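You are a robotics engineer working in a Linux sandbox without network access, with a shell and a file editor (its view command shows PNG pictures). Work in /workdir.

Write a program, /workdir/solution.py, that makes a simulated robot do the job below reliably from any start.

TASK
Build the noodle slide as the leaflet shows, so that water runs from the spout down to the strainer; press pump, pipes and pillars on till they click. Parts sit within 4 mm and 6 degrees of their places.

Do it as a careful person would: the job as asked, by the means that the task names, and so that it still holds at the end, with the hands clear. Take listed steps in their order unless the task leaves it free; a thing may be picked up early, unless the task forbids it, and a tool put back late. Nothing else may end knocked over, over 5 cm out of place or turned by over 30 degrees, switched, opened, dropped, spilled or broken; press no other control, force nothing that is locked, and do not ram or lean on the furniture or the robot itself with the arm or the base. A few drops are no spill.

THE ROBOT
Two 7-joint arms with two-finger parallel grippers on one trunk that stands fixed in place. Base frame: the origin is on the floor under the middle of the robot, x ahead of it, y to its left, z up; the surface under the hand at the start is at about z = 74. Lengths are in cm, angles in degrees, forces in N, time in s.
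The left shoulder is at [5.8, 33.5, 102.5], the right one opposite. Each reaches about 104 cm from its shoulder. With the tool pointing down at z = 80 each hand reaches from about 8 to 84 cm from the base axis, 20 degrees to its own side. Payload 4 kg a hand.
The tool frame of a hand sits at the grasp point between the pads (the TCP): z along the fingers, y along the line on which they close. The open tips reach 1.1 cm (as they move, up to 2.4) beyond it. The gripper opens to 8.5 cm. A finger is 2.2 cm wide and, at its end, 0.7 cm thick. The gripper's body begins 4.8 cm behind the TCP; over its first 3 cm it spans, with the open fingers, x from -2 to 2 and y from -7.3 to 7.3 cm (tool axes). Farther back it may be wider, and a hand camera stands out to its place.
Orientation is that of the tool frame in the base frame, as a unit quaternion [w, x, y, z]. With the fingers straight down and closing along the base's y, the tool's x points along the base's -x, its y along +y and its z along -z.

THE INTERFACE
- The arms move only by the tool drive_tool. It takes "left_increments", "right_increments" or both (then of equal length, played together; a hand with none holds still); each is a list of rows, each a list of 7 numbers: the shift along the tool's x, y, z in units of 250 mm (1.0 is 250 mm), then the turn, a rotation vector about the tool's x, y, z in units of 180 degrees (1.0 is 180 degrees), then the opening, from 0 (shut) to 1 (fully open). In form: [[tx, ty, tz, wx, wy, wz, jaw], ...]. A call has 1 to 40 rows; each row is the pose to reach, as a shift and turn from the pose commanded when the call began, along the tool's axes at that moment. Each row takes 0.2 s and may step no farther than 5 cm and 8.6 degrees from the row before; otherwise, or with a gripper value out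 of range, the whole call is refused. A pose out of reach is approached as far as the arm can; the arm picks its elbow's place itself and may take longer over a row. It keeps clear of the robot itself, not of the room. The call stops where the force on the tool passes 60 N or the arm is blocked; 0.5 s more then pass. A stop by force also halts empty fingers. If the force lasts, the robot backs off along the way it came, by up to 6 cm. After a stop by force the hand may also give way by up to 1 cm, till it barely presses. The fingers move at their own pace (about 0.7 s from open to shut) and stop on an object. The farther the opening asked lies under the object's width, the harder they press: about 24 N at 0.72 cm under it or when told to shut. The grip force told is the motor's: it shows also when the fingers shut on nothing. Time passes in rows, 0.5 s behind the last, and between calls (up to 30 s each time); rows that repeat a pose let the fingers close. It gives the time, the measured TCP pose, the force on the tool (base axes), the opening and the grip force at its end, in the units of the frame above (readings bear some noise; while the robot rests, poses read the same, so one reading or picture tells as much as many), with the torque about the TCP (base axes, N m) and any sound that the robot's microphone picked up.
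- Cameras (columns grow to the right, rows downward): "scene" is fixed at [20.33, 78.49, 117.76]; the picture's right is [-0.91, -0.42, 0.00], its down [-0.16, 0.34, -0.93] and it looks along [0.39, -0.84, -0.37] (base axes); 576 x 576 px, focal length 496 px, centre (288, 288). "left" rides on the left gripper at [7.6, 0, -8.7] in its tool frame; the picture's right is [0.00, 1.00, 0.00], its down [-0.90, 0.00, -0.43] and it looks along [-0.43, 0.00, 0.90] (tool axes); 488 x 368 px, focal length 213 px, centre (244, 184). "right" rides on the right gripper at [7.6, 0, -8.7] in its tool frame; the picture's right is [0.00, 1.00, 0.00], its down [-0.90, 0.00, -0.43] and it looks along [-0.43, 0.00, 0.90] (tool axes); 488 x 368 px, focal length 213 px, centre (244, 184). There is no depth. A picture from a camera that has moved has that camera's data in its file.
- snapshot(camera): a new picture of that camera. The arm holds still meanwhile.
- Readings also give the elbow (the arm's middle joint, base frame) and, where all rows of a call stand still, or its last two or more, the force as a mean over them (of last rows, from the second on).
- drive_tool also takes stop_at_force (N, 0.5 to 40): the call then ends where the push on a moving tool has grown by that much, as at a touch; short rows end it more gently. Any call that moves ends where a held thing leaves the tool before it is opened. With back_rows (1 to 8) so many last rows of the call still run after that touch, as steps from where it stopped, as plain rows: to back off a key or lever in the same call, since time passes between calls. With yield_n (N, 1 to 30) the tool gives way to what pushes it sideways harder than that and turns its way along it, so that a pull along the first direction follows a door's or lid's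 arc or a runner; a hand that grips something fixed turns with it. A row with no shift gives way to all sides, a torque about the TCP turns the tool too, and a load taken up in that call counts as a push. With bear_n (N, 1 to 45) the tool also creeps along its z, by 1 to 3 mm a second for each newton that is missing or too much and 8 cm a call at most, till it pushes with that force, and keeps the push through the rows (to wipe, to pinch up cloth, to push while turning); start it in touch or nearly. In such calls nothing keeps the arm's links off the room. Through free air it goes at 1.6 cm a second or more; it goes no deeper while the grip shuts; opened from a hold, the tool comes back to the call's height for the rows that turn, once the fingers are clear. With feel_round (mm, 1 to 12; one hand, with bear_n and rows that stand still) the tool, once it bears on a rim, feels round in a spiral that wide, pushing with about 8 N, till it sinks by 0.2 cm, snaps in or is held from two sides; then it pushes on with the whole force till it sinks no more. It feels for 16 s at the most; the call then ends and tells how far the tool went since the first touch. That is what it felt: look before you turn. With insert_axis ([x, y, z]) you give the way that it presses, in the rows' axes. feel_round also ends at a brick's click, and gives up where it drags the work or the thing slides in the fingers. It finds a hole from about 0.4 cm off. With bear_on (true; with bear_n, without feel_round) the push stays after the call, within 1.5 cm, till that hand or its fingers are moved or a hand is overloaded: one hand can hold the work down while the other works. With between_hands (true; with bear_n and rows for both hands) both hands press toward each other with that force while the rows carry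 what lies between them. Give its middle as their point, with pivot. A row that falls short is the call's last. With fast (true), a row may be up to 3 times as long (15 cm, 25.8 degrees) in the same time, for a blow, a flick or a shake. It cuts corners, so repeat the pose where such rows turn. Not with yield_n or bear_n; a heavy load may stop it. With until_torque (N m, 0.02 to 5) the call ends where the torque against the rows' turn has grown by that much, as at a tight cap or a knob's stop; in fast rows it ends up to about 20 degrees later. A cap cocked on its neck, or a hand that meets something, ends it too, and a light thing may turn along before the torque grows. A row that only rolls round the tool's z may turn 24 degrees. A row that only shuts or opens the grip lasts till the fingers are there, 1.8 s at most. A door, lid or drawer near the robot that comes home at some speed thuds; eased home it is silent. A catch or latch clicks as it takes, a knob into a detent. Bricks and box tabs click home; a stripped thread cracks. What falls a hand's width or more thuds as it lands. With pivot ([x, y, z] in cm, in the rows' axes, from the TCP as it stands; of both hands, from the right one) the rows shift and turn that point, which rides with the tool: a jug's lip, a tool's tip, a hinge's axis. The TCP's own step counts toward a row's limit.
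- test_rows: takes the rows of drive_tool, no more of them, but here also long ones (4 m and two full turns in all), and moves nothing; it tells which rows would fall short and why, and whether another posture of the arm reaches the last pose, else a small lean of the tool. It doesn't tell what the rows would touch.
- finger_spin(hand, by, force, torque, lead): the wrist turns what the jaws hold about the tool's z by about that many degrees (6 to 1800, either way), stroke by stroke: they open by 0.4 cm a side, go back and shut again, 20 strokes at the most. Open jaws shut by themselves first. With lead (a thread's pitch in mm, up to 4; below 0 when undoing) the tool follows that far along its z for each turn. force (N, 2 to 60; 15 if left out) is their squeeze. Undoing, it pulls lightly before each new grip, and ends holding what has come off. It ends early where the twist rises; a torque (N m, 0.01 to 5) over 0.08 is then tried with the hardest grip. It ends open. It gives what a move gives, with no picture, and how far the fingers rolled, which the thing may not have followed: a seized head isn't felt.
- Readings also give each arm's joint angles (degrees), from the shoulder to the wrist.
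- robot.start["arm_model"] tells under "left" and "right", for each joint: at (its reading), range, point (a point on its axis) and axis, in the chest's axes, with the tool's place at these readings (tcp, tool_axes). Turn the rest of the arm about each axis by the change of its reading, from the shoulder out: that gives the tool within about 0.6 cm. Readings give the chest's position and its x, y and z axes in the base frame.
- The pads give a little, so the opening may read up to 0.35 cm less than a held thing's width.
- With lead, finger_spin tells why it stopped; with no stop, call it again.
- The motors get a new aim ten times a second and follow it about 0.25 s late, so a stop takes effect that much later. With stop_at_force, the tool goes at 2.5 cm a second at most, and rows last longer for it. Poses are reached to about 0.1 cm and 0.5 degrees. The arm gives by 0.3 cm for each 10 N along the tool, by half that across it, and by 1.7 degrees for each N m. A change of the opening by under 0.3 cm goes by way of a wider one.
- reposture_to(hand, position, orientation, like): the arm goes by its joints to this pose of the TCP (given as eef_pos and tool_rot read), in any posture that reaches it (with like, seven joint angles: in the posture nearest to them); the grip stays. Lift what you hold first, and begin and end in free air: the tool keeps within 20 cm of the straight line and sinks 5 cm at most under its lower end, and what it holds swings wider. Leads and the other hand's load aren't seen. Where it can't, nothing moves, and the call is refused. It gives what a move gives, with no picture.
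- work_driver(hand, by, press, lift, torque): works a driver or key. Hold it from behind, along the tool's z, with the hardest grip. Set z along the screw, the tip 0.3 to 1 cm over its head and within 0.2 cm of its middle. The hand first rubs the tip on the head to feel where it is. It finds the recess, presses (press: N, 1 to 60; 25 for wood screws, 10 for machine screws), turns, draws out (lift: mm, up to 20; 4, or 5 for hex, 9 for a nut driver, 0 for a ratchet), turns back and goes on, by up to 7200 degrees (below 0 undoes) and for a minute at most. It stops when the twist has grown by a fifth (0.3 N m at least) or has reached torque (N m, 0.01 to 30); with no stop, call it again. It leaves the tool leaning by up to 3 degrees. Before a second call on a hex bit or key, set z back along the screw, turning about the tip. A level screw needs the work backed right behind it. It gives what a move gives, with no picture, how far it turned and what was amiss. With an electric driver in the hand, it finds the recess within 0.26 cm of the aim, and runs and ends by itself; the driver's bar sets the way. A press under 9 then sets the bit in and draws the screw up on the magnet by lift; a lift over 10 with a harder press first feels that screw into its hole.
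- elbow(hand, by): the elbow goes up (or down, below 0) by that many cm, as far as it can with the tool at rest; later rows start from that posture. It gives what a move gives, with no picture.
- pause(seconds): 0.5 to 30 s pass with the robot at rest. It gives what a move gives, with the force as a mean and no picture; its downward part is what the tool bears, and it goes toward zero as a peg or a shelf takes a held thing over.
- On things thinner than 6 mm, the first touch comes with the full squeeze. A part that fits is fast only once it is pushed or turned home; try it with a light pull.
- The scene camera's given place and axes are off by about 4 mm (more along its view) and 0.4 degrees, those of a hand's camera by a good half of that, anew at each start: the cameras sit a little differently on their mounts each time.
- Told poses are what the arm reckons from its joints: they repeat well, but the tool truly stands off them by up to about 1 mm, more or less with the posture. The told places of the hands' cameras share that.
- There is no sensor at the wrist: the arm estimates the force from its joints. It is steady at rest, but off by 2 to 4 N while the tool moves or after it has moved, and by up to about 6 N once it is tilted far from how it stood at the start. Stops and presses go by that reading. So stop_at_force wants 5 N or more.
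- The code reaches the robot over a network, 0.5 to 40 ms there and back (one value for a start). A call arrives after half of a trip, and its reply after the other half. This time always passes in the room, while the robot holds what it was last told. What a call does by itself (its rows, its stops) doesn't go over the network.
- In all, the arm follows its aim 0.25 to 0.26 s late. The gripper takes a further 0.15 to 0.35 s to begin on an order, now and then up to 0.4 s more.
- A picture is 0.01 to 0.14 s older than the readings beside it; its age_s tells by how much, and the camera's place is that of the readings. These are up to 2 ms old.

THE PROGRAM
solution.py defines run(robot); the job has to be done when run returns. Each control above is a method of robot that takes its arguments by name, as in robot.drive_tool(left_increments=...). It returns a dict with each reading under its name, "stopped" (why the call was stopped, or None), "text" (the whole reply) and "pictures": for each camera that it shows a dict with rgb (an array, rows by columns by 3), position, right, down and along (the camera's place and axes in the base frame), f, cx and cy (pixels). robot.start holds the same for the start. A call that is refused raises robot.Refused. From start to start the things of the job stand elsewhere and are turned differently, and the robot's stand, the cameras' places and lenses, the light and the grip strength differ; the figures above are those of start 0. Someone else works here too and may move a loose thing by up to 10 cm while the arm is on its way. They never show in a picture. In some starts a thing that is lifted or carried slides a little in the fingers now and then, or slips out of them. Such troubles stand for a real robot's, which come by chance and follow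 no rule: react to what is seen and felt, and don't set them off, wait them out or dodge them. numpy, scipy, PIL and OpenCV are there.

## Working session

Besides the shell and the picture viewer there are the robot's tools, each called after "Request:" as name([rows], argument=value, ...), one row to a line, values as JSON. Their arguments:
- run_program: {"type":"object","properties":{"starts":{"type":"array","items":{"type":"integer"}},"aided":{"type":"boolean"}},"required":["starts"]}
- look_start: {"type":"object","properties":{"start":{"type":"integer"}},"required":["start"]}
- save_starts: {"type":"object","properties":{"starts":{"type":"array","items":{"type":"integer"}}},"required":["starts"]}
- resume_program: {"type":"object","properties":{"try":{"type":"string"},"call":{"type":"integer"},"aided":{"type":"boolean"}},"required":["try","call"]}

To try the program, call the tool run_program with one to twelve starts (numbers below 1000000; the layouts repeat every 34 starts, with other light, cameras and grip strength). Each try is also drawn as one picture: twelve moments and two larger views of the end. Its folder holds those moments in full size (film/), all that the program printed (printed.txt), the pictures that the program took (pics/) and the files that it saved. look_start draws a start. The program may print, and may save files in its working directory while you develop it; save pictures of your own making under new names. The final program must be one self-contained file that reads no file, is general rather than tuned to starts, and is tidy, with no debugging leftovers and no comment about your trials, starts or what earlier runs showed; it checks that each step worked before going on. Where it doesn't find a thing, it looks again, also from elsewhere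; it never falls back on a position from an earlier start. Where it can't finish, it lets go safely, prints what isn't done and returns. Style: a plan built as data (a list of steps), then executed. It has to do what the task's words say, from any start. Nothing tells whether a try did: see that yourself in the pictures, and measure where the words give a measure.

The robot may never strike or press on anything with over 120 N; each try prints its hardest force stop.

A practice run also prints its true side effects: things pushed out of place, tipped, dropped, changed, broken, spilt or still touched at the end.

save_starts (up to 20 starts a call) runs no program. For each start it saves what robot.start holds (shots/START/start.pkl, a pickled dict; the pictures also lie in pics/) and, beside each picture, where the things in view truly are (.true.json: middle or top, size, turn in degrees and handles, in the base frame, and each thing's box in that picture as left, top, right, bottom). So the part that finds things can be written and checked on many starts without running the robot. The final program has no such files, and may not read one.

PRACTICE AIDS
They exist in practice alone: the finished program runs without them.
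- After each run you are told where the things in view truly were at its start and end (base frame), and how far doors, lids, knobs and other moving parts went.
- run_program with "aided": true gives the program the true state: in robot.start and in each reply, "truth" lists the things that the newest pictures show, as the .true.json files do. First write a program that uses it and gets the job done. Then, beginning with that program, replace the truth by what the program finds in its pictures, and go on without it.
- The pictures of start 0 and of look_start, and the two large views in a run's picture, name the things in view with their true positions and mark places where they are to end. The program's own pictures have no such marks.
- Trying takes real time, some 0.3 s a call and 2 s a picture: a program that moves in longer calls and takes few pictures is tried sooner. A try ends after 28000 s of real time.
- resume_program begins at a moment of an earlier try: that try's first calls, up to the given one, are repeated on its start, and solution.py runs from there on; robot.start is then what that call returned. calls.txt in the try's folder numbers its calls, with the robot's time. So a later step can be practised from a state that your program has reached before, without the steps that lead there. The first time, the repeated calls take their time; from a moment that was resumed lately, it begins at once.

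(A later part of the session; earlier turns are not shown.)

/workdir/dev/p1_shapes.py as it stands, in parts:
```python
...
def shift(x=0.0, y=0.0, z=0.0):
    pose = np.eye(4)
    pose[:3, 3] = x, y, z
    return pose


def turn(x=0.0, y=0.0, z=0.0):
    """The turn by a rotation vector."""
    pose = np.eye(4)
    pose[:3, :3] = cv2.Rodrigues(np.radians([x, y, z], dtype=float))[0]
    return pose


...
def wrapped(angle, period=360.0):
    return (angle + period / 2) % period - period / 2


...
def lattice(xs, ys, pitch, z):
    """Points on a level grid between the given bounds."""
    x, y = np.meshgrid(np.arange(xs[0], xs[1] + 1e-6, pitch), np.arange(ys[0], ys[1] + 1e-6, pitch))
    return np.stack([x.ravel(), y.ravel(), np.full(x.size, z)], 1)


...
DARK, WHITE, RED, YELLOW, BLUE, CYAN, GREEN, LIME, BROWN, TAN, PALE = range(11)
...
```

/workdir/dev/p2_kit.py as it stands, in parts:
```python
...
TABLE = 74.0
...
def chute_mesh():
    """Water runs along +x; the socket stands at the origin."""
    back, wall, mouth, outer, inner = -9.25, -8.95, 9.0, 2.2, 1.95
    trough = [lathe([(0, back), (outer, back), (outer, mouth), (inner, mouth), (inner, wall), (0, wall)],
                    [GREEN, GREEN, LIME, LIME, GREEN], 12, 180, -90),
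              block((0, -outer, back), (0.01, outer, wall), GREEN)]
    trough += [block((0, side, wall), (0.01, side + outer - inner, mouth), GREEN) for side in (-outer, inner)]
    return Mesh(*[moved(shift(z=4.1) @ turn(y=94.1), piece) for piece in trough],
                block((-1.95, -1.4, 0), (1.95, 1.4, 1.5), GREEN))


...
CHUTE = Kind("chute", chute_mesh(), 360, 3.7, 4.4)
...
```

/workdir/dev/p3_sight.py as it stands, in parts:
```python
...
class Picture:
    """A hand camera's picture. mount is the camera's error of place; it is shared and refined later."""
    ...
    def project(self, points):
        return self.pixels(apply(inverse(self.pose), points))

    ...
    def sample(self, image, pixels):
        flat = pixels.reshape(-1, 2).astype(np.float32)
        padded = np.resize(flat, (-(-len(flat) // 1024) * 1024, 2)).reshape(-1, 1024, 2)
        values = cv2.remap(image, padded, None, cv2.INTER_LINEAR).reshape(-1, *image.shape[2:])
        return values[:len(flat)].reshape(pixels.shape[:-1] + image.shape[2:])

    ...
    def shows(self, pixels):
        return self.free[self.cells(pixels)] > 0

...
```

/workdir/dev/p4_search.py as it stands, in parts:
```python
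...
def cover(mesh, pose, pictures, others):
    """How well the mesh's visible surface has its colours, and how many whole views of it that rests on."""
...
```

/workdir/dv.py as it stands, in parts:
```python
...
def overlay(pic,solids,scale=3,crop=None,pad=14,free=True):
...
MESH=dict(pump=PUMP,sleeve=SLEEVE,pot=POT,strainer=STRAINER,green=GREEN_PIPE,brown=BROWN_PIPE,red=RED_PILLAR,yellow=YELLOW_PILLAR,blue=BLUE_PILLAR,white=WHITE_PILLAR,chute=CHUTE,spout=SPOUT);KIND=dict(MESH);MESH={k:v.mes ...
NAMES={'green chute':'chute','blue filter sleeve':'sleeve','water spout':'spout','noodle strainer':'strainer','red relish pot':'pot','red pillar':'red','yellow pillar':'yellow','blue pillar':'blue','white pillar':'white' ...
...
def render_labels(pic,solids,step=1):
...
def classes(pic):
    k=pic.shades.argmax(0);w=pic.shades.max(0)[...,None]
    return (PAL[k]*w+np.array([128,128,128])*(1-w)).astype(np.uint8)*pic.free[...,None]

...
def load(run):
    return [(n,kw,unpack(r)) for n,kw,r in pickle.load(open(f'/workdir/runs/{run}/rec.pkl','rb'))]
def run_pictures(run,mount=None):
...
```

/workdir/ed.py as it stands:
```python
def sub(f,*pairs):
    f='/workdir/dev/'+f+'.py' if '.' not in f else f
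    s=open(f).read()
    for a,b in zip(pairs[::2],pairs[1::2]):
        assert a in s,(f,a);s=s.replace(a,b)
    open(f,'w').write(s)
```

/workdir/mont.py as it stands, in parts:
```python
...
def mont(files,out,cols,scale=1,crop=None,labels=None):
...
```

View /workdir/runs/011_start0/film.png

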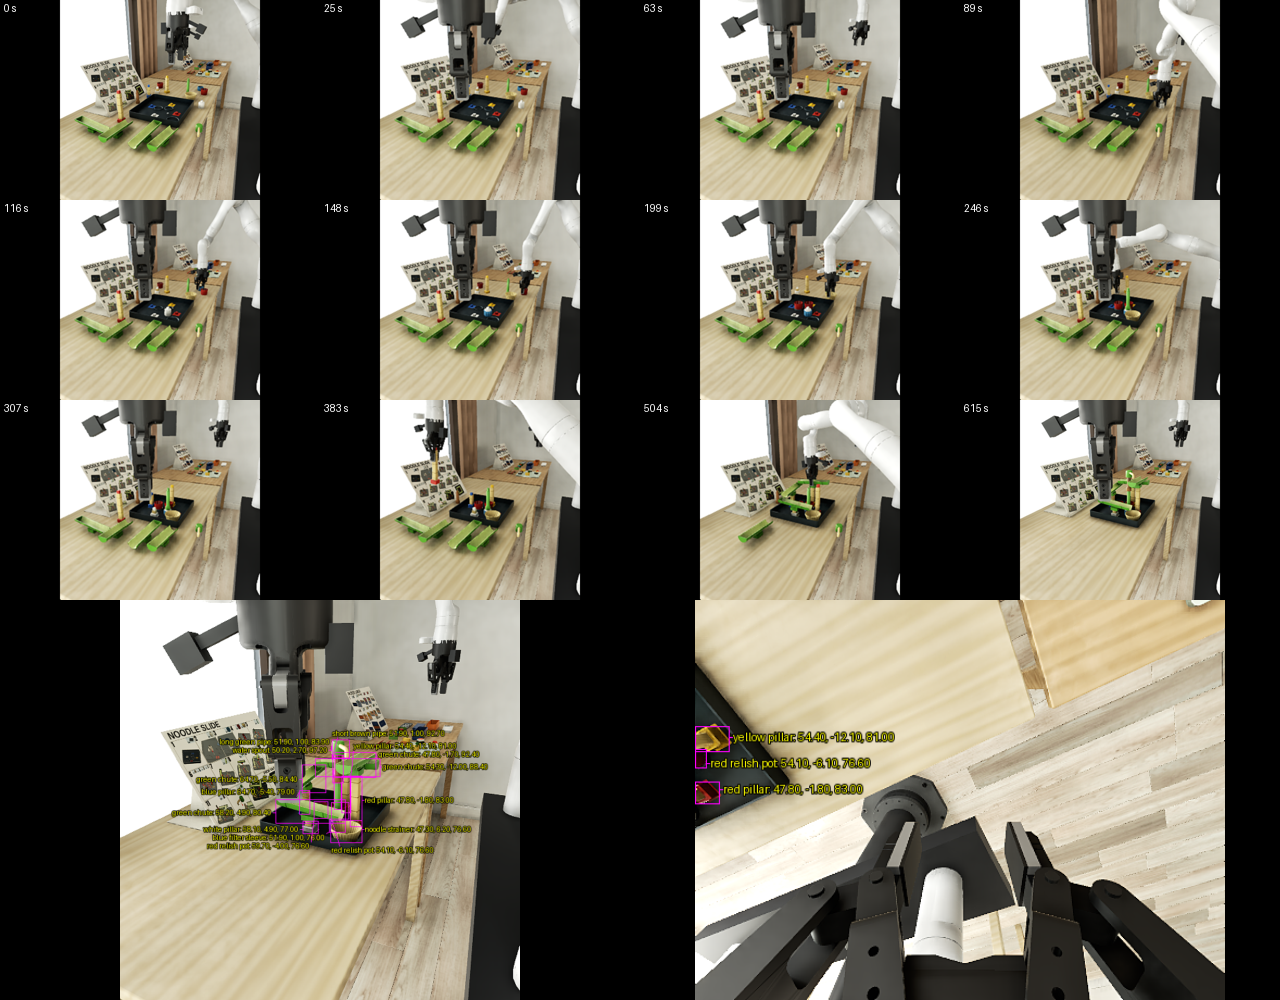

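```bash
cd /workdir; cut -c1-230 runs/011_start0/trace.txt
```

```text
[20]     calibrate ->  <[56.5 -3.2 74. ] yaw-0.1 lean0.0>[-0.01 -0.06  0.23  0.23 -0.08  0.35][-0.07  0.12  0.12 -0.04 -0.19  0.17] 
[20]     find_parts ->  chute:[77.8 29.5] chute:[51.8 25.4] chute:[64.8 27.9] chute:[43.9 24.6] red pot:[ 76.4 -41.5] red pot:[ 41.  -40.1] red pillar:[71.2 16.7] yellow pillar:[ 66.8 -32.6] blue sleeve:[ 45.5 -48.1] blue pillar:[
[44]     calibrate ->  <[56.47 -3.12 74.  ] yaw-0.0 lean0.0>[-0.09 -0.08  0.27  0.22 -0.06  0.39][-0.15  0.27  0.13  0.09 -0.2   0.2 ] 
[44] attempt  press the pump onto the round peg
[44] pick  T(1.3 left pump <[ 37.91 -16.88  74.  ] yaw-14.8 lean0.0> tilt0 165 165)
[50]       {'stop_at_force': 9.0} -> [37.94, -16.81, 76.89] F[-0.4, 0.0, -0.2] w5.11  
[53]     pick ->  w3.55 hold <[-0.08 -0.   -0.1 ] yaw0.0 lean0.2> 7s
[57]     check_hold -> ([ 0.01 -0.01 -0.01 -0.06 -0.86 -0.  ] 0.48)  
[57]     track_basin -> 0.62 <[56.47 -3.13 74.  ] yaw-0.1 lean0.0> 
[59]       {'stop_at_force': 8.0} -> [51.89, 1.39, 77.66] F[1.3, -0.1, 0.3] w3.55 stopped in row 9 (left hand): the force on the tool changed by as much snap
[59]     put -> (-0.03 snap)  8s
[62]     check_seat -> ([-0.03 -0.01 -0.    0.01  0.34 -0.05] 0.21)  
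[62] attempt  slip the blue sleeve over the pump
[62] pick  T(0.9 right blue sleeve <[ 45.53 -48.13  74.  ] yaw6.1 lean0.0> tilt0 150 165)
[69]       {'stop_at_force': 9.0} -> [45.57, -47.96, 77.0] F[0.9, -1.4, 0.2] w5.81  
[72]     pick ->  w4.32 hold <[ 0.01 -0.04  0.  ] yaw0.0 lean0.1> 8s
[76]     check_hold -> ([-0.04  0.01  0.   -0.03  0.33  0.01] 0.48)  
[76]     track_basin -> 0.59 <[56.46 -3.11 74.  ] yaw-0.0 lean0.0> 
[78]       {'stop_at_force': 8.0} -> [51.94, 1.34, 77.61] F[0.5, -0.6, 2.1] w4.32 stopped in row 20 (right hand): the force on the tool changed by as mu 
[78]     put -> (0.01 )  12s
[81]     check_seat -> ([ 0.06 -0.07  0.1  -0.48 -0.96 -0.08] 0.21)  
[81] attempt  set a red pot into the near ring
[81] pick  T(0.6 right red pot <[ 41.03 -40.09  74.  ] yaw1.4 lean0.0> tilt0 165 240)
[87]       {'stop_at_force': 9.0} -> [41.1, -40.01, 77.54] F[1.0, -0.7, -0.6] w6.43  
[90]     pick ->  w4.87 hold <[ 0.06 -0.03  0.04] yaw0.0 lean0.1> 8s
[94]     check_hold -> ([ 0.05 -0.   -0.08 -0.11  0.21 -0.01] 0.56)  
[94]     track_basin -> 0.51 <[56.47 -3.12 74.  ] yaw0.0 lean0.0> 
[96]       {'stop_at_force': 8.0} -> [54.35, -5.72, 78.07] F[0.1, -2.1, 2.1] w4.87 stopped in row 8 (right hand): the force on the tool changed by as muc 
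[96]     put -> (0.09 )  6s
[99]     check_seat -> ([-0.02 -0.12 -0.01 -0.89 -0.86  0.4 ] 0.35)  
[99] attempt  set a red pot into the far ring
[99] pick  T(0.9 right red pot <[ 76.41 -41.51  74.  ] yaw12.7 lean0.0> tilt6 165 210)
[105]       {'stop_at_force': 9.0} -> [76.35, -41.19, 77.43] F[1.9, -1.6, 0.0] w6.43  
[108]     pick ->  w4.92 hold <[ 0.04 -0.02  0.06] yaw-0.0 lean0.2> 7s
[112]     check_hold -> ([-0.03 -0.02 -0.02 -0.06  0.73 -0.03] 0.50)  
[112]     track_basin -> 0.63 <[56.41 -3.13 74.  ] yaw0.0 lean0.0> 
[114]       {'stop_at_force': 8.0} -> [59.96, -3.49, 78.09] F[-0.4, -1.0, 1.1] w4.92 stopped in row 8 (right hand): the force on the tool changed by as muc 
[114]     put -> (0.07 )  7s
[117]     check_seat -> ([ 0.01 -0.05 -0.01 -0.4  -0.98 -0.31] 0.35)  
[117] attempt  set the strainer into the large ring
[117] pick  T(4.5 right strainer <[ 47.3  -27.15  74.  ] yaw9.5 lean0.0> tilt6 165 135)
[123]       {'stop_at_force': 9.0} -> [47.19, -26.98, 78.21] F[0.0, -1.4, 1.3] w8.52  
[126]     pick ->  w7.75 hold <[ 0.13 -0.03 -0.06] yaw0.0 lean0.4> 8s
[130]     check_hold -> ([ 0.05  0.02 -0.1   0.02  0.13 -0.05] 0.36)  
[130]     track_basin -> 0.53 <[56.53 -3.07 74.  ] yaw0.1 lean0.0> 
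[132]       {'stop_at_force': 8.0} -> [47.38, 6.36, 78.84] F[1.2, -0.9, 2.2] w7.75 stopped in row 8 (right hand): the force on the tool changed by as muc 
[132]     put -> (0.07 )  6s
[135]     check_seat -> ([ 0.06 -0.09  0.28  0.69 -0.16  0.26] 0.31)  
[135] attempt  press the green pipe onto the pump
[135] pick  T(0.0 right green pipe <[ 51.89 -35.52  74.  ] yaw6.1 lean0.0> tilt0 165 210)
[141]       {'stop_at_force': 9.0} -> [51.82, -35.29, 82.21] F[1.9, 0.5, 0.1] w3.31  
[144]     pick ->  w1.8 hold <[ 0.1  -0.06 -0.  ] yaw-0.0 lean0.1> 6s
[148]     check_hold -> ([-0.04  0.02  0.01 -0.17 -0.57 -0.03] 0.53)  
[148]     track_basin -> 0.61 <[56.5  -3.16 74.  ] yaw0.0 lean0.0> 
[150]       {'stop_at_force': 8.0} -> [52.07, 1.42, 86.23] F[1.6, -0.3, 1.1] w1.8 stopped in row 11 (right hand): the force on the tool changed by as mu snap
[150]     put -> (-0.09 snap)  6s
[153]     check_seat -> ([-0.03  0.02  0.24 -0.68  1.11  0.49] 0.37)  
[153] attempt  press the white pillar onto the white peg
[153] pick  T(5.2 right white pillar <[ 72.96 -29.1   74.  ] yaw12.8 lean0.0> tilt6 180 270)
[159]       {'stop_at_force': 9.0} -> [72.9, -29.07, 76.85] F[0.5, 0.4, 1.1] w4.68  
[162]     pick ->  w3.19 hold <[ 0.08 -0.03 -0.06] yaw0.8 lean0.2> 6s
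[166]     check_hold -> ([ 0.02  0.   -0.05  0.   -0.57  0.05] 0.44)  
[166]     track_basin -> 0.60 <[56.52 -3.15 74.  ] yaw-0.0 lean0.0> 
[168]       {'stop_at_force': 8.0} -> [58.12, 5.44, 77.57] F[1.7, 0.4, 1.6] w3.19 stopped in row 10 (right hand): the force on the tool changed by as mu snap
[168]     put -> (0.06 snap)  9s
[171]     check_seat -> ([ 0.04  0.22  0.3  -0.6   0.22 -0.17] 0.26)  
[171] attempt  press the blue pillar onto the blue peg
[171] pick  T(0.6 right blue pillar <[ 74.78 -19.39  74.  ] yaw26.7 lean0.0> tilt0 180 180)
[177]       {'stop_at_force': 9.0} -> [74.86, -19.16, 79.32] F[0.6, -0.3, 0.8] w3.53  
[180]     pick ->  w1.99 hold <[-0.   -0.05 -0.09] yaw-0.6 lean0.1> 7s
[184]     check_hold -> ([-0.04 -0.    0.04 -0.02 -0.13 -0.01] 0.44)  
[184]     track_basin -> 0.45 <[56.49 -3.14 74.  ] yaw-0.1 lean0.0> 
[186]       {'stop_at_force': 8.0} -> [65.04, -4.77, 80.15] F[0.1, 0.5, 1.9] w1.99 stopped in row 9 (right hand): the force on the tool changed by as muc snap
[186]     put -> (0.02 snap)  6s
[189]     check_seat -> ([ 0.16 -0.08  0.33 -0.7   0.31  0.48] 0.09)  
[189] attempt  press the yellow pillar onto the yellow peg
[189] pick  T(0.1 right yellow pillar <[ 66.81 -32.57  74.  ] yaw-30.3 lean0.0> tilt0 180 180)
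[195]       {'stop_at_force': 9.0} -> [66.87, -32.48, 82.9] F[1.8, -0.4, 0.1] w3.48  
[198]     pick ->  w1.99 hold <[-0.04 -0.05 -0.03] yaw1.2 lean0.3> 6s
[202]     check_hold -> ([-0.01 -0.    0.02 -0.02 -0.1  -0.1 ] 0.46)  
[202]     track_basin -> 0.49 <[56.45 -3.15 74.  ] yaw-0.3 lean0.0> 
[204]       {'stop_at_force': 8.0} -> [54.88, -11.64, 83.66] F[0.7, -1.0, -0.2] w1.99 stopped in row 9 (right hand): the force on the tool changed by as muc snap
[204]     put -> (0.02 snap)  6s
[207]     check_seat -> ([ 0.17  0.11  0.31  0.41  0.39 -0.06] 0.25)  
[207] attempt  press the red pillar onto the red peg
[207] pick  T(0.1 left red pillar <[71.2  16.72 74.  ] yaw2.1 lean0.0> tilt0 180 180)
[212]    !! pick the red pillar has been moved
[212]    !! attempt the red pillar has been moved
[212] recover 
[231]     find_parts ->  chute:[77.7 29.6] chute:[51.8 25.4] chute:[64.8 27.9] chute:[43.9 24.7] red pillar:[71.2 16.8] brown pipe:[76.2 -7. ] spout:[33.2  9.2] 
[231] attempt  press the red pillar onto the red peg
[231] pick  T(0.1 left red pillar <[71.17 16.78 74.  ] yaw1.9 lean0.0> tilt0 180 180)
[235]    !! pick the red pillar has been moved
[235]    !! attempt the red pillar has been moved
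[235] recover 
[254]     find_parts ->  chute:[77.8 29.6] chute:[51.8 25.5] chute:[64.8 28. ] chute:[43.9 24.7] red pillar:[71.2 16.8] brown pipe:[76.2 -7. ] spout:[33.2  9.2] 
[254] attempt  press the red pillar onto the red peg
[254] pick  T(0.1 left red pillar <[71.17 16.83 74.  ] yaw1.8 lean0.0> tilt0 180 180)
[260]       {'stop_at_force': 9.0} -> [71.3, 16.85, 87.04] F[-1.1, -0.5, 1.5] w3.48  
[263]     pick ->  w1.99 hold <[-0.06  0.06 -0.01] yaw0.2 lean0.3> 7s
[267]     check_hold -> ([-0.1  -0.    0.08 -0.11 -0.12 -0.05] 0.58)  
[267]     track_basin -> 0.49 <[56.42 -3.19 74.  ] yaw-0.2 lean0.0> 
[269]       {'stop_at_force': 8.0} -> [48.05, -1.58, 87.56] F[1.0, -1.4, 1.6] w1.99 stopped in row 9 (left hand): the force on the tool changed by as much snap
[269]     put -> (-0.14 snap)  8s
[272]     check_seat -> ([ 0.12  0.05 -0.03  0.11 -0.18 -0.14] 0.25)  
[272] attempt  set a chute on the white pillar
[272] pick  T(0.8 left chute <[51.82 25.46 74.  ] yaw82.7 lean0.0> tilt0 0 0)
[278]       {'stop_at_force': 9.0} -> [51.91, 25.4, 77.6] F[0.0, 0.2, 0.5] w5.88  
[281]     pick ->  w4.39 hold <[-0.06 -0.06 -0.13] yaw-0.5 lean0.2> 6s
[285]     check_hold -> ([-0.04  0.02 -0.16  0.    0.06 -0.32] 0.49)  
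[285]     track_basin -> 0.46 <[56.46 -3.1  74.  ] yaw-0.2 lean0.0> 
[287]       {'stop_at_force': 8.0} -> [57.98, 5.36, 82.92] F[-2.5, 0.0, 2.0] w4.39 stopped in row 6 (left hand): the force on the tool changed by as much 
[288]       {'bear_n': 8.0, 'feel_round': 5} -> [57.9, 5.36, 81.75] F[-0.2, -1.9, 1.5] w4.39 stopped in row 3 (left hand): it sank and bears again, or is held from 
[288]     put -> (0.08 )  11s
[291]     check_seat -> ([-0.14 -0.    0.4   0.04  0.79 -0.09] 0.39)  
[291] attempt  set a chute on the blue pillar
[291] pick  T(0.6 right chute <[43.91 24.74 74.  ] yaw-95.1 lean0.0> tilt0 0 0)
[298]       {'stop_at_force': 9.0} -> [43.92, 24.61, 77.67] F[2.6, 1.0, -1.8] w5.88  
[301]     pick ->  w4.39 hold <[ 0.04 -0.05  0.09] yaw-0.2 lean0.5> 9s
[306]     check_hold -> ([-0.07  0.02 -0.29 -0.02  0.58 -0.09] 0.45)  
[306]     track_basin -> 0.51 <[56.51 -3.14 74.  ] yaw0.0 lean0.0> 
[308]       {'stop_at_force': 8.0} -> [64.98, -4.7, 85.69] F[0.6, 1.6, 1.5] w4.39 stopped in row 11 (right hand): the force on the tool changed by as mu 
[309]       {'bear_n': 8.0, 'feel_round': 5} -> [64.66, -5.3, 85.5] F[1.4, -6.3, 6.4] w4.39  
[309]     put -> (0.18 )  29s
[312]     check_seat -> ([-0.1   0.21  0.43 -1.15  0.22 -1.19] 0.26)  
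[312] attempt  set a chute on the yellow pillar
[312] pick  T(2.5 left chute <[77.75 29.59 74.  ] yaw175.2 lean0.0> tilt6 0 0)
[319]       {'stop_at_force': 9.0} -> [77.65, 29.73, 77.63] F[-0.5, -0.2, 1.0] w5.88  
[322]     pick ->  w4.39 hold <[-0.04 -0.   -0.1 ] yaw-0.2 lean0.3> 8s
[327]     check_hold -> ([-0.03 -0.04 -0.05 -0.04  0.73  0.01] 0.45)  
[327]     track_basin -> 0.29 <[56.26 -3.39 74.  ] yaw-0.3 lean0.0> 
[329]       {'stop_at_force': 8.0} -> [54.61, -11.79, 91.17] F[0.6, 0.5, 1.9] w4.39 stopped in row 5 (left hand): the force on the tool changed by as much 
[330]       {'bear_n': 8.0, 'feel_round': 5} -> [54.55, -12.08, 89.76] F[-0.6, -0.5, 2.4] w4.39 stopped in row 3 (left hand): it sank and bears again, or is held from 
[330]     put -> (0.01 )  11s
[333]     check_seat -> ([-0.1  -0.16  0.3   0.73  0.69  0.41] 0.30)  
[333] attempt  set a chute on the red pillar
[333] pick  T(0.3 left chute <[64.78 27.97 74.  ] yaw-90.0 lean0.0> tilt0 0 0)
[338]       {'stop_at_force': 9.0} -> [64.67, 27.87, 77.64] F[-0.3, -1.9, 0.9] w5.88  
[341]     pick ->  w4.39 hold <[-0.05 -0.01 -0.11] yaw-0.4 lean0.3> 6s
[345]     check_hold -> ([-0.01  0.   -0.12 -0.    0.17 -0.21] 0.46)  
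[345]     track_basin -> 0.32 <[56.18 -3.78 74.  ] yaw-0.5 lean0.0> 
[347]       {'stop_at_force': 8.0} -> [47.81, -2.06, 94.92] F[0.0, -0.7, -0.1] w4.39 stopped in row 6 (left hand): the force on the tool changed by as much 
[348]       {'bear_n': 8.0, 'feel_round': 5} -> [47.76, -2.02, 93.78] F[-1.1, 2.0, 1.1] w4.39 stopped in row 3 (left hand): it sank and bears again, or is held from 
[348]     put -> (0.09 )  10s
[351]     check_seat -> ([-0.02  0.01  0.25  0.02 -1.95 -0.14] 0.43)  
[351] attempt  press the brown pipe onto the green pipe
[351] pick  T(5.7 right brown pipe <[76.22 -6.95 74.  ] yaw0.8 lean0.0> tilt12 195 180)
[357]       {'stop_at_force': 9.0} -> [76.13, -6.91, 79.17] F[1.4, -2.6, 0.1] w3.24  
[360]     pick ->  w1.75 hold <[-0.02 -0.03  0.05] yaw-0.0 lean0.1> 9s
[364]     check_hold -> ([ 0.    0.   -0.02  0.02  0.05  0.02] 0.26)  
[364]     track_basin -> 0.41 <[56.19 -3.68 74.  ] yaw-1.1 lean0.0> 
[366]       {'stop_at_force': 8.0} -> [51.8, 0.89, 93.61] F[0.7, -1.5, 0.1] w1.75 stopped in row 11 (right hand): the force on the tool changed by as mu snap
[366]     put -> (-0.12 snap)  9s
[369]     check_seat -> ([ 0.13  0.02 -0.06 -0.19 -0.2   0.15] 0.18)  
[369] attempt  set the spout on the brown pipe, over the top chute
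[369] pick  T(0.3 right spout <[33.16  9.24 74.  ] yaw99.4 lean0.0> tilt0 0 0)
[375]       {'stop_at_force': 9.0} -> [33.3, 9.15, 76.83] F[-0.3, -1.4, 0.3] w4.75  
[378]     pick ->  w3.19 hold <[-0.08  0.02 -0.03] yaw-0.4 lean0.1> 6s
[382]     check_hold -> ([ 0.04  0.   -0.04  0.02  0.31 -0.12] 0.34)  
[382]     track_basin -> 0.31 <[56.24 -3.61 74.  ] yaw-1.1 lean0.0> 
[384]       {'stop_at_force': 8.0} -> [51.84, 1.04, 98.59] F[1.1, -1.9, 6.5] w3.19  
[384]     put -> (-0.20 )  8s
[387]     check_seat -> ([ 0.07 -0.04 -0.01  0.01 -0.42  0.15] 0.31)  
```

```bash
cd /workdir && cat mont.py && cat > t12.py <<'EOF'
from dv import *
m={'left':np.array([-0.09,-0.08,0.27,0.22,-0.06,0.39]),'right':np.array([-0.15,0.27,0.13,0.09,-0.2,0.2])}
P,m=run_pictures('011_start0',m);by={p.call:p for p in P}
print(CHUTE.mesh.low,CHUTE.mesh.high,sorted(by))
def solids(p): return [(MESH[k],T) for k,T in (truepose(t) for t in p.truth if t['name'] in NAMES)]
if __name__=='__main__':
  ims=[]
  for c in (212,257):
    p=by[c];ims+=[overlay(p,solids(p),2),cv2.resize(classes(p),None,fx=2,fy=2,interpolation=0)]
    for k,T in (truepose(t) for t in p.truth if t['name']=='red pillar'): print(cover(MESH[k],T,[p],[]))
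  cv2.imwrite('v/a.png',np.vstack([np.hstack(ims[:2])])[...,::-1])
EOF
python t12.py
```

```text
import sys
from PIL import Image, ImageDraw
def mont(files,out,cols,scale=1,crop=None,labels=None):
    ims=[Image.open(f).convert('RGB') if isinstance(f,str) else Image.fromarray(f) for f in files]
    if crop: ims=[i.crop(crop) for i in ims]
    ims=[i.resize((int(i.width*scale),int(i.height*scale)),Image.LANCZOS) for i in ims]
    w=max(i.width for i in ims);h=max(i.height for i in ims)
    rows=(len(ims)+cols-1)//cols
    M=Image.new('RGB',(w*cols,h*rows))
    for k,i in enumerate(ims):
        if labels: ImageDraw.Draw(i).text((3,3),str(labels[k]),fill=(255,0,255))
        M.paste(i,((k%cols)*w,(k//cols)*h))
    M.save(out)
[-9.38362162 -2.2         0.        ] [8.97696705 2.2        4.76135136] [5, 7, 9, 11, 14, 16, 18, 20, 23, 27, 31, 36, 40, 44, 48, 53, 57, 62, 67, 72, 76, 81, 85, 90, 94, 99, 103, 108, 112, 117, 121, 126, 130, 135, 139, 144, 148, 153, 157, 162, 166, 171, 175, 180, 184, 189, 193, 198, 202, 207, 212, 216, 218, 220, 222, 225, 227, 229, 231, 235, 239, 241, 243, 245, 248, 250, 252, 254, 258, 263, 267, 272, 276, 281, 285, 291, 296, 301, 306, 312, 317, 322, 327, 333, 336, 341, 345, 351, 355, 360, 364, 369, 373, 378, 382, 387, 390, 392, 395, 397]
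(np.float64(0.2006098776425369), np.float64(0.9999999769396366))Traceback (most recent call last):
  File "/workdir/t12.py", line 9, in <module>
    p=by[c];ims+=[overlay(p,solids(p),2),cv2.resize(classes(p),None,fx=2,fy=2,interpolation=0)]
      ~~^^^
KeyError: 257
```

```bash
cd /workdir && sed -i 's/(212,257)/(212,258)/' t12.py && python t12.py | tail -2
```

```text
(np.float64(0.2006098776425369), np.float64(0.9999999769396366))
(np.float64(0.19419118398306967), np.float64(0.9999999769897973))
```

View /workdir/v/a.png

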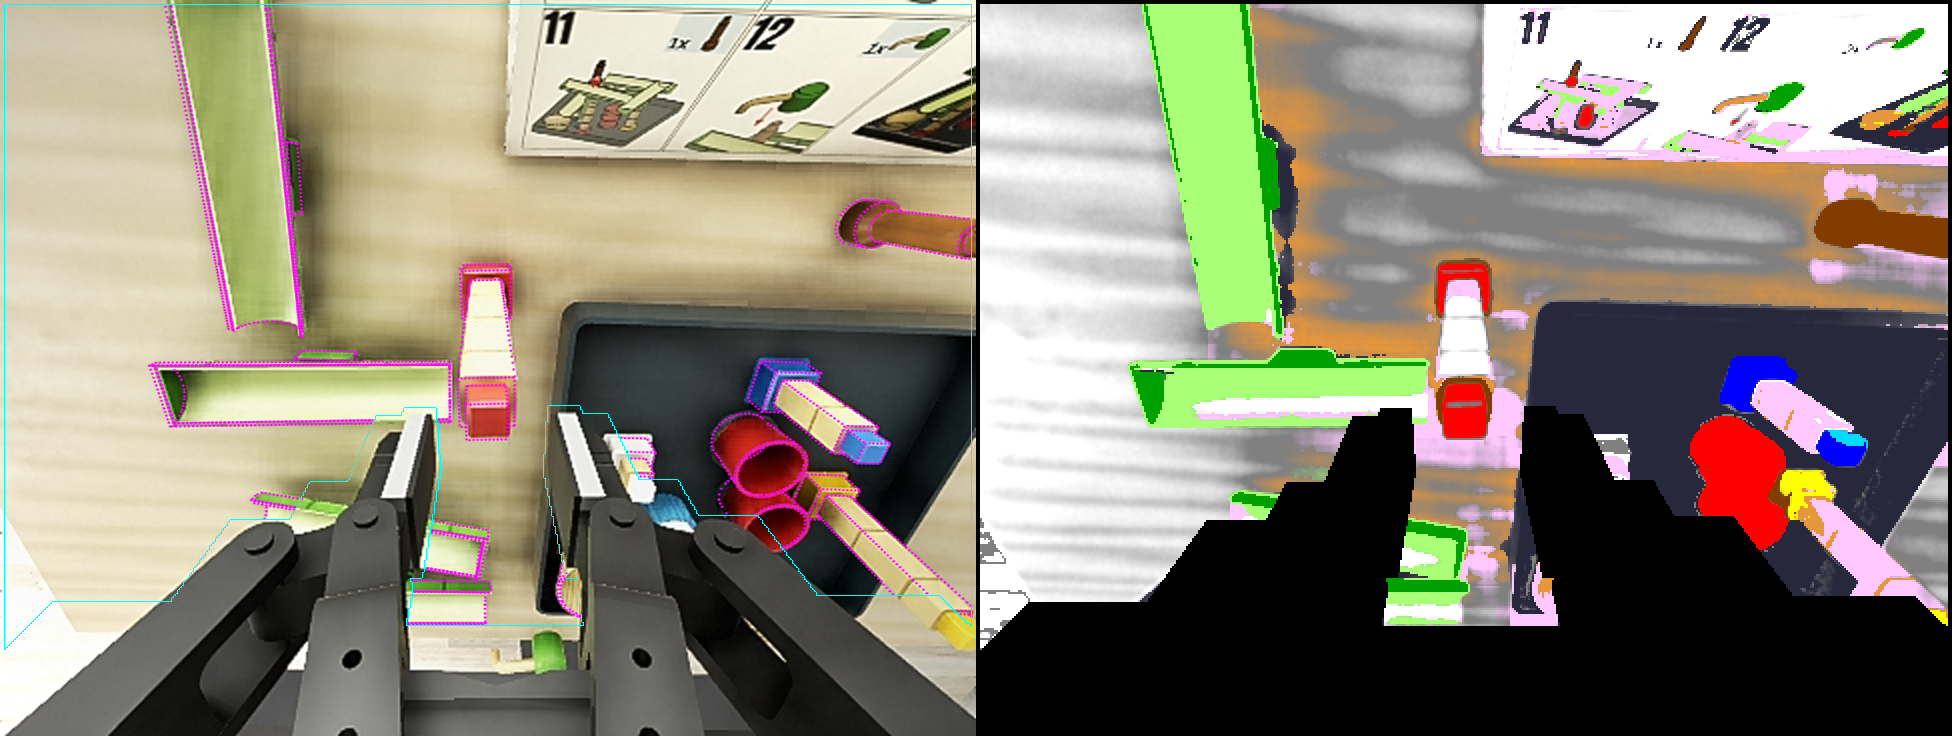

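```bash
cd /workdir && cat > t13.py <<'EOF'
from t12 import *
from scipy.optimize import least_squares
# big close views of chutes with the true pose (socket 0.1 behind the box middle)
ims=[]
for c in (276,296,317,336,291,312):
    p=by[c];S=[]
    for t in p.truth:
        if t['name']=='green chute':
            S.append((CHUTE.mesh,shift(t['centre'][0],t['centre'][1],t['foot_top_z'][0])@turn(z=t['yaw'])@shift(0.1,0,0)))
    S.sort(key=lambda s:np.linalg.norm(s[1][:3,3]-(p.tool@shift(z=10))[:3,3]))
    ims.append(overlay(p,S,4,crop=(174,40,314,260),free=False))
mont(ims,'v/a.png',3,0.8)
EOF
python t13.py >/dev/null
```

```text
(no output)
```

View /workdir/v/a.png

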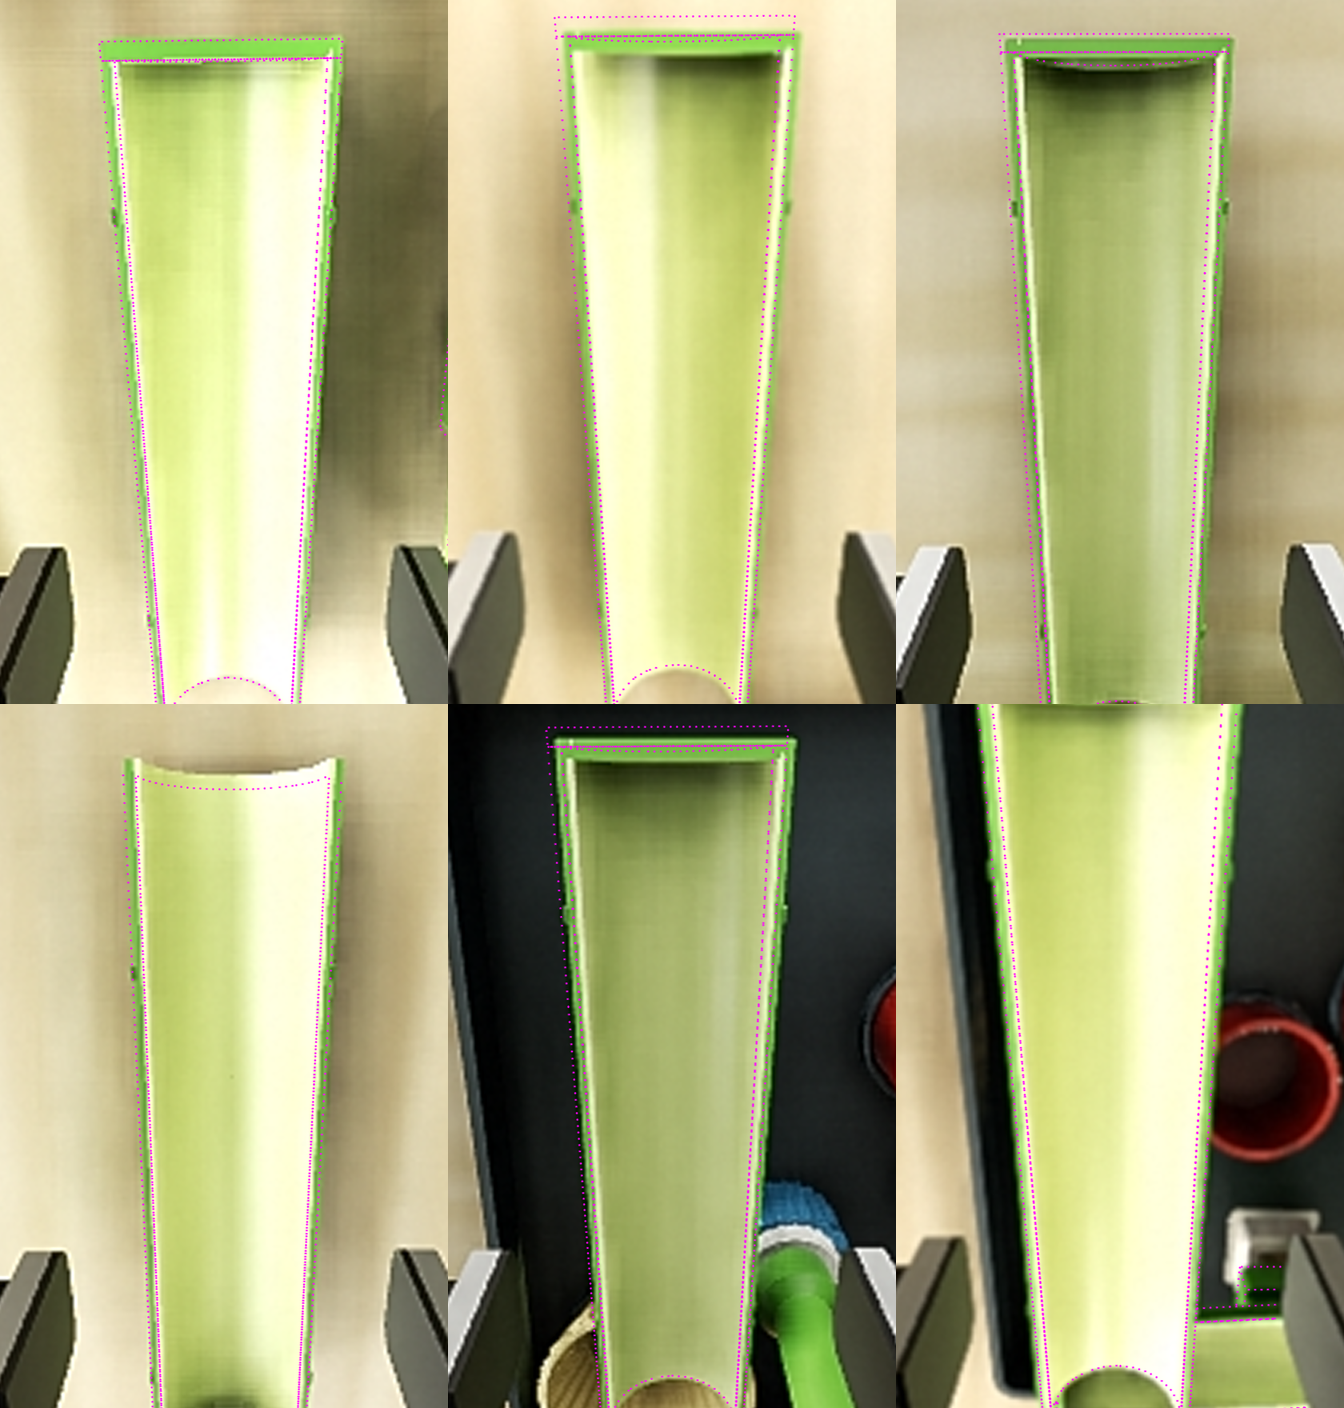

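```bash
cd /workdir && python - <<'EOF'
from ed import *
sub('p2_kit','back, wall, mouth, outer, inner = -9.25, -8.95, 9.0, 2.2, 1.95','back, wall, mouth, outer, inner = -9.11, -8.81, 9.14, 2.22, 1.97')
EOF
cat > t14.py <<'EOF'
from t12 import *
import matplotlib
EOF
python -c "import matplotlib" 2>&1 | tail -1
cat > t14.py <<'EOF'
from t12 import *
D={c:[] for c in range(11)}
for p in P[::2]:
    S=solids(p)
    if not S: continue
    lab,who=render_labels(p,S)
    hsv=cv2.cvtColor(cv2.GaussianBlur(p.rgb,(0,0),.6)*p.gains/255,cv2.COLOR_RGB2HSV);hsv[...,0]=wrapped(hsv[...,0]-120)+120
    for c in D:
        mk=cv2.erode(((lab==c)&(p.free>0)).astype(np.uint8),np.ones((3,3),np.uint8))>0
        if mk.any(): D[c].append(np.c_[hsv[mk],p.shades[c][mk]][::3])
names='DARK WHITE RED YELLOW BLUE CYAN GREEN LIME BROWN TAN PALE'.split()
for c in D:
    if not D[c]: continue
    A=np.concatenate(D[c]);print(names[c],len(A),'mean shade',A[:,3].mean().round(2))
    for lo,hi in ((0,.3),(.3,.6),(.6,.8),(.8,.92),(.92,2)):
        B=A[(A[:,2]>=lo)&(A[:,2]<hi)]
        if len(B)>0.03*len(A): print('   v',lo,hi,f'{len(B)/len(A):.2f}','h',np.percentile(B[:,0],(10,50,90)).round(),'s',np.percentile(B[:,1],(10,50,90)).round(2),'sh',B[:,3].mean().round(2))
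EOF
python t14.py | tail -n +2
```

```text
ModuleNotFoundError: No module named 'matplotlib'
DARK 624 mean shade 0.21
   v 0 0.3 0.63 h [ 15.  47. 114.] s [0.44 0.92 0.99] sh 0.16
   v 0.3 0.6 0.24 h [27. 39. 96.] s [0.09 0.19 0.79] sh 0.45
   v 0.6 0.8 0.11 h [32. 44. 95.] s [0.11 0.16 0.61] sh 0.0
WHITE 9391 mean shade 0.82
   v 0.3 0.6 0.09 h [35. 42. 64.] s [0.09 0.16 0.27] sh 0.39
   v 0.6 0.8 0.14 h [27. 41. 51.] s [0.05 0.14 0.21] sh 0.77
   v 0.8 0.92 0.14 h [17. 43. 50.] s [0.03 0.12 0.17] sh 0.9
   v 0.92 2 0.60 h [  2.  47. 150.] s [0.02 0.06 0.12] sh 0.92
RED 27567 mean shade 0.94
   v 0 0.3 0.43 h [0. 1. 8.] s [0.69 0.96 0.99] sh 0.89
   v 0.3 0.6 0.31 h [1. 3. 7.] s [0.76 0.95 0.98] sh 0.99
   v 0.6 0.8 0.15 h [3. 5. 8.] s [0.65 0.81 0.92] sh 0.99
   v 0.8 0.92 0.05 h [4. 6. 8.] s [0.57 0.76 0.85] sh 0.98
   v 0.92 2 0.06 h [ 5.  6. 10.] s [0.47 0.77 0.81] sh 0.93
YELLOW 3345 mean shade 0.89
   v 0 0.3 0.04 h [29. 34. 38.] s [0.95 0.98 1.  ] sh 0.41
   v 0.3 0.6 0.08 h [34. 38. 41.] s [0.85 0.94 0.99] sh 0.9
   v 0.6 0.8 0.13 h [39. 42. 45.] s [0.73 0.83 0.89] sh 0.98
   v 0.8 0.92 0.17 h [43. 45. 49.] s [0.68 0.8  0.87] sh 0.98
   v 0.92 2 0.58 h [48. 54. 58.] s [0.52 0.73 0.82] sh 0.87
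BLUE 4862 mean shade 0.88
   v 0 0.3 0.08 h [217. 220. 230.] s [0.36 0.68 0.97] sh 0.7
   v 0.3 0.6 0.29 h [214. 217. 220.] s [0.42 0.65 0.85] sh 0.95
   v 0.6 0.8 0.25 h [210. 214. 217.] s [0.42 0.64 0.75] sh 0.95
   v 0.8 0.92 0.23 h [205. 210. 214.] s [0.4  0.58 0.66] sh 0.92
   v 0.92 2 0.15 h [200. 204. 207.] s [0.33 0.49 0.62] sh 0.65
CYAN 3756 mean shade 0.85
   v 0 0.3 0.19 h [197. 202. 205.] s [0.59 0.74 0.85] sh 0.57
   v 0.3 0.6 0.35 h [195. 200. 202.] s [0.46 0.67 0.74] sh 0.95
   v 0.6 0.8 0.23 h [192. 195. 199.] s [0.43 0.56 0.64] sh 0.96
   v 0.8 0.92 0.12 h [189. 191. 193.] s [0.45 0.51 0.56] sh 0.99
   v 0.92 2 0.10 h [176. 182. 189.] s [0.35 0.41 0.5 ] sh 0.65
GREEN 29919 mean shade 0.93
   v 0 0.3 0.06 h [ 88.  96. 110.] s [0.72 0.86 0.96] sh 0.94
   v 0.3 0.6 0.32 h [86. 92. 97.] s [0.59 0.76 0.81] sh 0.99
   v 0.6 0.8 0.25 h [84. 94. 97.] s [0.44 0.61 0.73] sh 0.98
   v 0.8 0.92 0.23 h [80. 90. 94.] s [0.33 0.6  0.68] sh 0.93
   v 0.92 2 0.14 h [64. 84. 89.] s [0.19 0.46 0.63] sh 0.71
LIME 109597 mean shade 0.9
   v 0.3 0.6 0.07 h [70. 72. 75.] s [0.44 0.49 0.57] sh 1.0
   v 0.6 0.8 0.32 h [66. 68. 71.] s [0.34 0.43 0.5 ] sh 1.0
   v 0.8 0.92 0.29 h [63. 66. 68.] s [0.2  0.35 0.46] sh 0.98
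   v 0.92 2 0.32 h [50. 61. 65.] s [0.09 0.2  0.35] sh 0.72
BROWN 5793 mean shade 0.91
   v 0 0.3 0.10 h [27. 28. 31.] s [0.76 0.83 0.89] sh 0.98
   v 0.3 0.6 0.49 h [27. 28. 29.] s [0.66 0.76 0.8 ] sh 0.99
   v 0.6 0.8 0.26 h [28. 29. 32.] s [0.54 0.69 0.74] sh 0.97
   v 0.8 0.92 0.06 h [32. 33. 36.] s [0.43 0.59 0.69] sh 0.82
   v 0.92 2 0.09 h [35. 38. 43.] s [0.35 0.58 0.65] sh 0.3
TAN 40851 mean shade 0.76
   v 0 0.3 0.04 h [37. 40. 56.] s [0.35 0.73 0.85] sh 0.3
   v 0.3 0.6 0.25 h [39. 40. 42.] s [0.53 0.63 0.7 ] sh 0.95
   v 0.6 0.8 0.25 h [40. 43. 45.] s [0.44 0.55 0.61] sh 0.96
   v 0.8 0.92 0.19 h [43. 45. 46.] s [0.33 0.43 0.53] sh 0.8
   v 0.92 2 0.27 h [44. 46. 58.] s [0.2  0.33 0.45] sh 0.43
PALE 1226 mean shade 0.75
   v 0.6 0.8 0.11 h [42. 44. 49.] s [0.36 0.52 0.55] sh 0.43
   v 0.8 0.92 0.17 h [45. 45. 47.] s [0.26 0.4  0.47] sh 0.87
   v 0.92 2 0.71 h [45. 48. 57.] s [0.15 0.25 0.37] sh 0.78
```

```bash
cd /workdir && cat > t15.py <<'EOF'
from dv import *
for i in range(20):
    s=pickle.load(open(f'shots/{i}/start.pkl','rb'));o=[]
    for h in('left','right'):
        p=Picture(s['pictures'][h],8.5,np.zeros(6));b=cv2.GaussianBlur(p.rgb,(0,0),.6)*p.gains
        px=p.project(lattice((40, 75), (-50, 40), 1.0, TABLE));c=p.sample(b,px[p.shows(px)]);c=c[c.min(1)>60]
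        o.append(f'{np.percentile(b.reshape(-1,3),99.8,axis=0).round()} table {np.median(c,0).round()}')
    print(i,*o)
EOF
python t15.py
```

```text
0 [260. 255. 264.] table [188. 176. 124.] [257. 255. 248.] table [215. 200. 147.]
1 [268. 255. 247.] table [196. 182. 135.] [263. 244. 218.] table [181. 162. 129.]
2 [252. 255. 245.] table [197. 183. 140.] [258. 255. 242.] table [245. 225. 177.]
3 [255. 247. 241.] table [181. 169. 124.] [278. 255. 227.] table [215. 195. 149.]
4 [234. 228. 216.] table [170. 157. 117.] [239. 229. 206.] table [196. 177. 137.]
5 [266. 255. 239.] table [211. 194. 144.] [245. 237. 213.] table [189. 171. 134.]
6 [262. 249. 225.] table [200. 188. 139.] [257. 246. 222.] table [199. 182. 140.]
7 [274. 255. 231.] table [207. 194. 143.] [263. 252. 225.] table [203. 185. 141.]
8 [233. 228. 216.] table [182. 167. 126.] [250. 242. 220.] table [195. 172. 133.]
9 [241. 243. 244.] table [173. 160. 120.] [258. 255. 248.] table [237. 217. 170.]
10 [258. 252. 239.] table [196. 182. 141.] [264. 255. 243.] table [210. 191. 144.]
11 [255. 255. 252.] table [224. 209. 156.] [263. 255. 230.] table [226. 205. 159.]
12 [251. 252. 240.] table [201. 183. 140.] [247. 247. 232.] table [199. 181. 140.]
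13 [268. 255. 249.] table [201. 189. 142.] [245. 235. 214.] table [203. 185. 143.]
14 [270. 255. 241.] table [201. 185. 134.] [258. 255. 239.] table [200. 179. 133.]
15 [234. 230. 230.] table [182. 167. 126.] [257. 250. 233.] table [210. 191. 146.]
16 [247. 255. 251.] table [214. 199. 149.] [253. 255. 241.] table [201. 181. 139.]
17 [269. 255. 240.] table [202. 184. 145.] [262. 255. 239.] table [236. 217. 170.]
18 [262. 255. 243.] table [206. 188. 143.] [262. 255. 231.] table [213. 193. 145.]
19 [267. 254. 245.] table [186. 176. 132.] [277. 255. 226.] table [221. 202. 155.]
```

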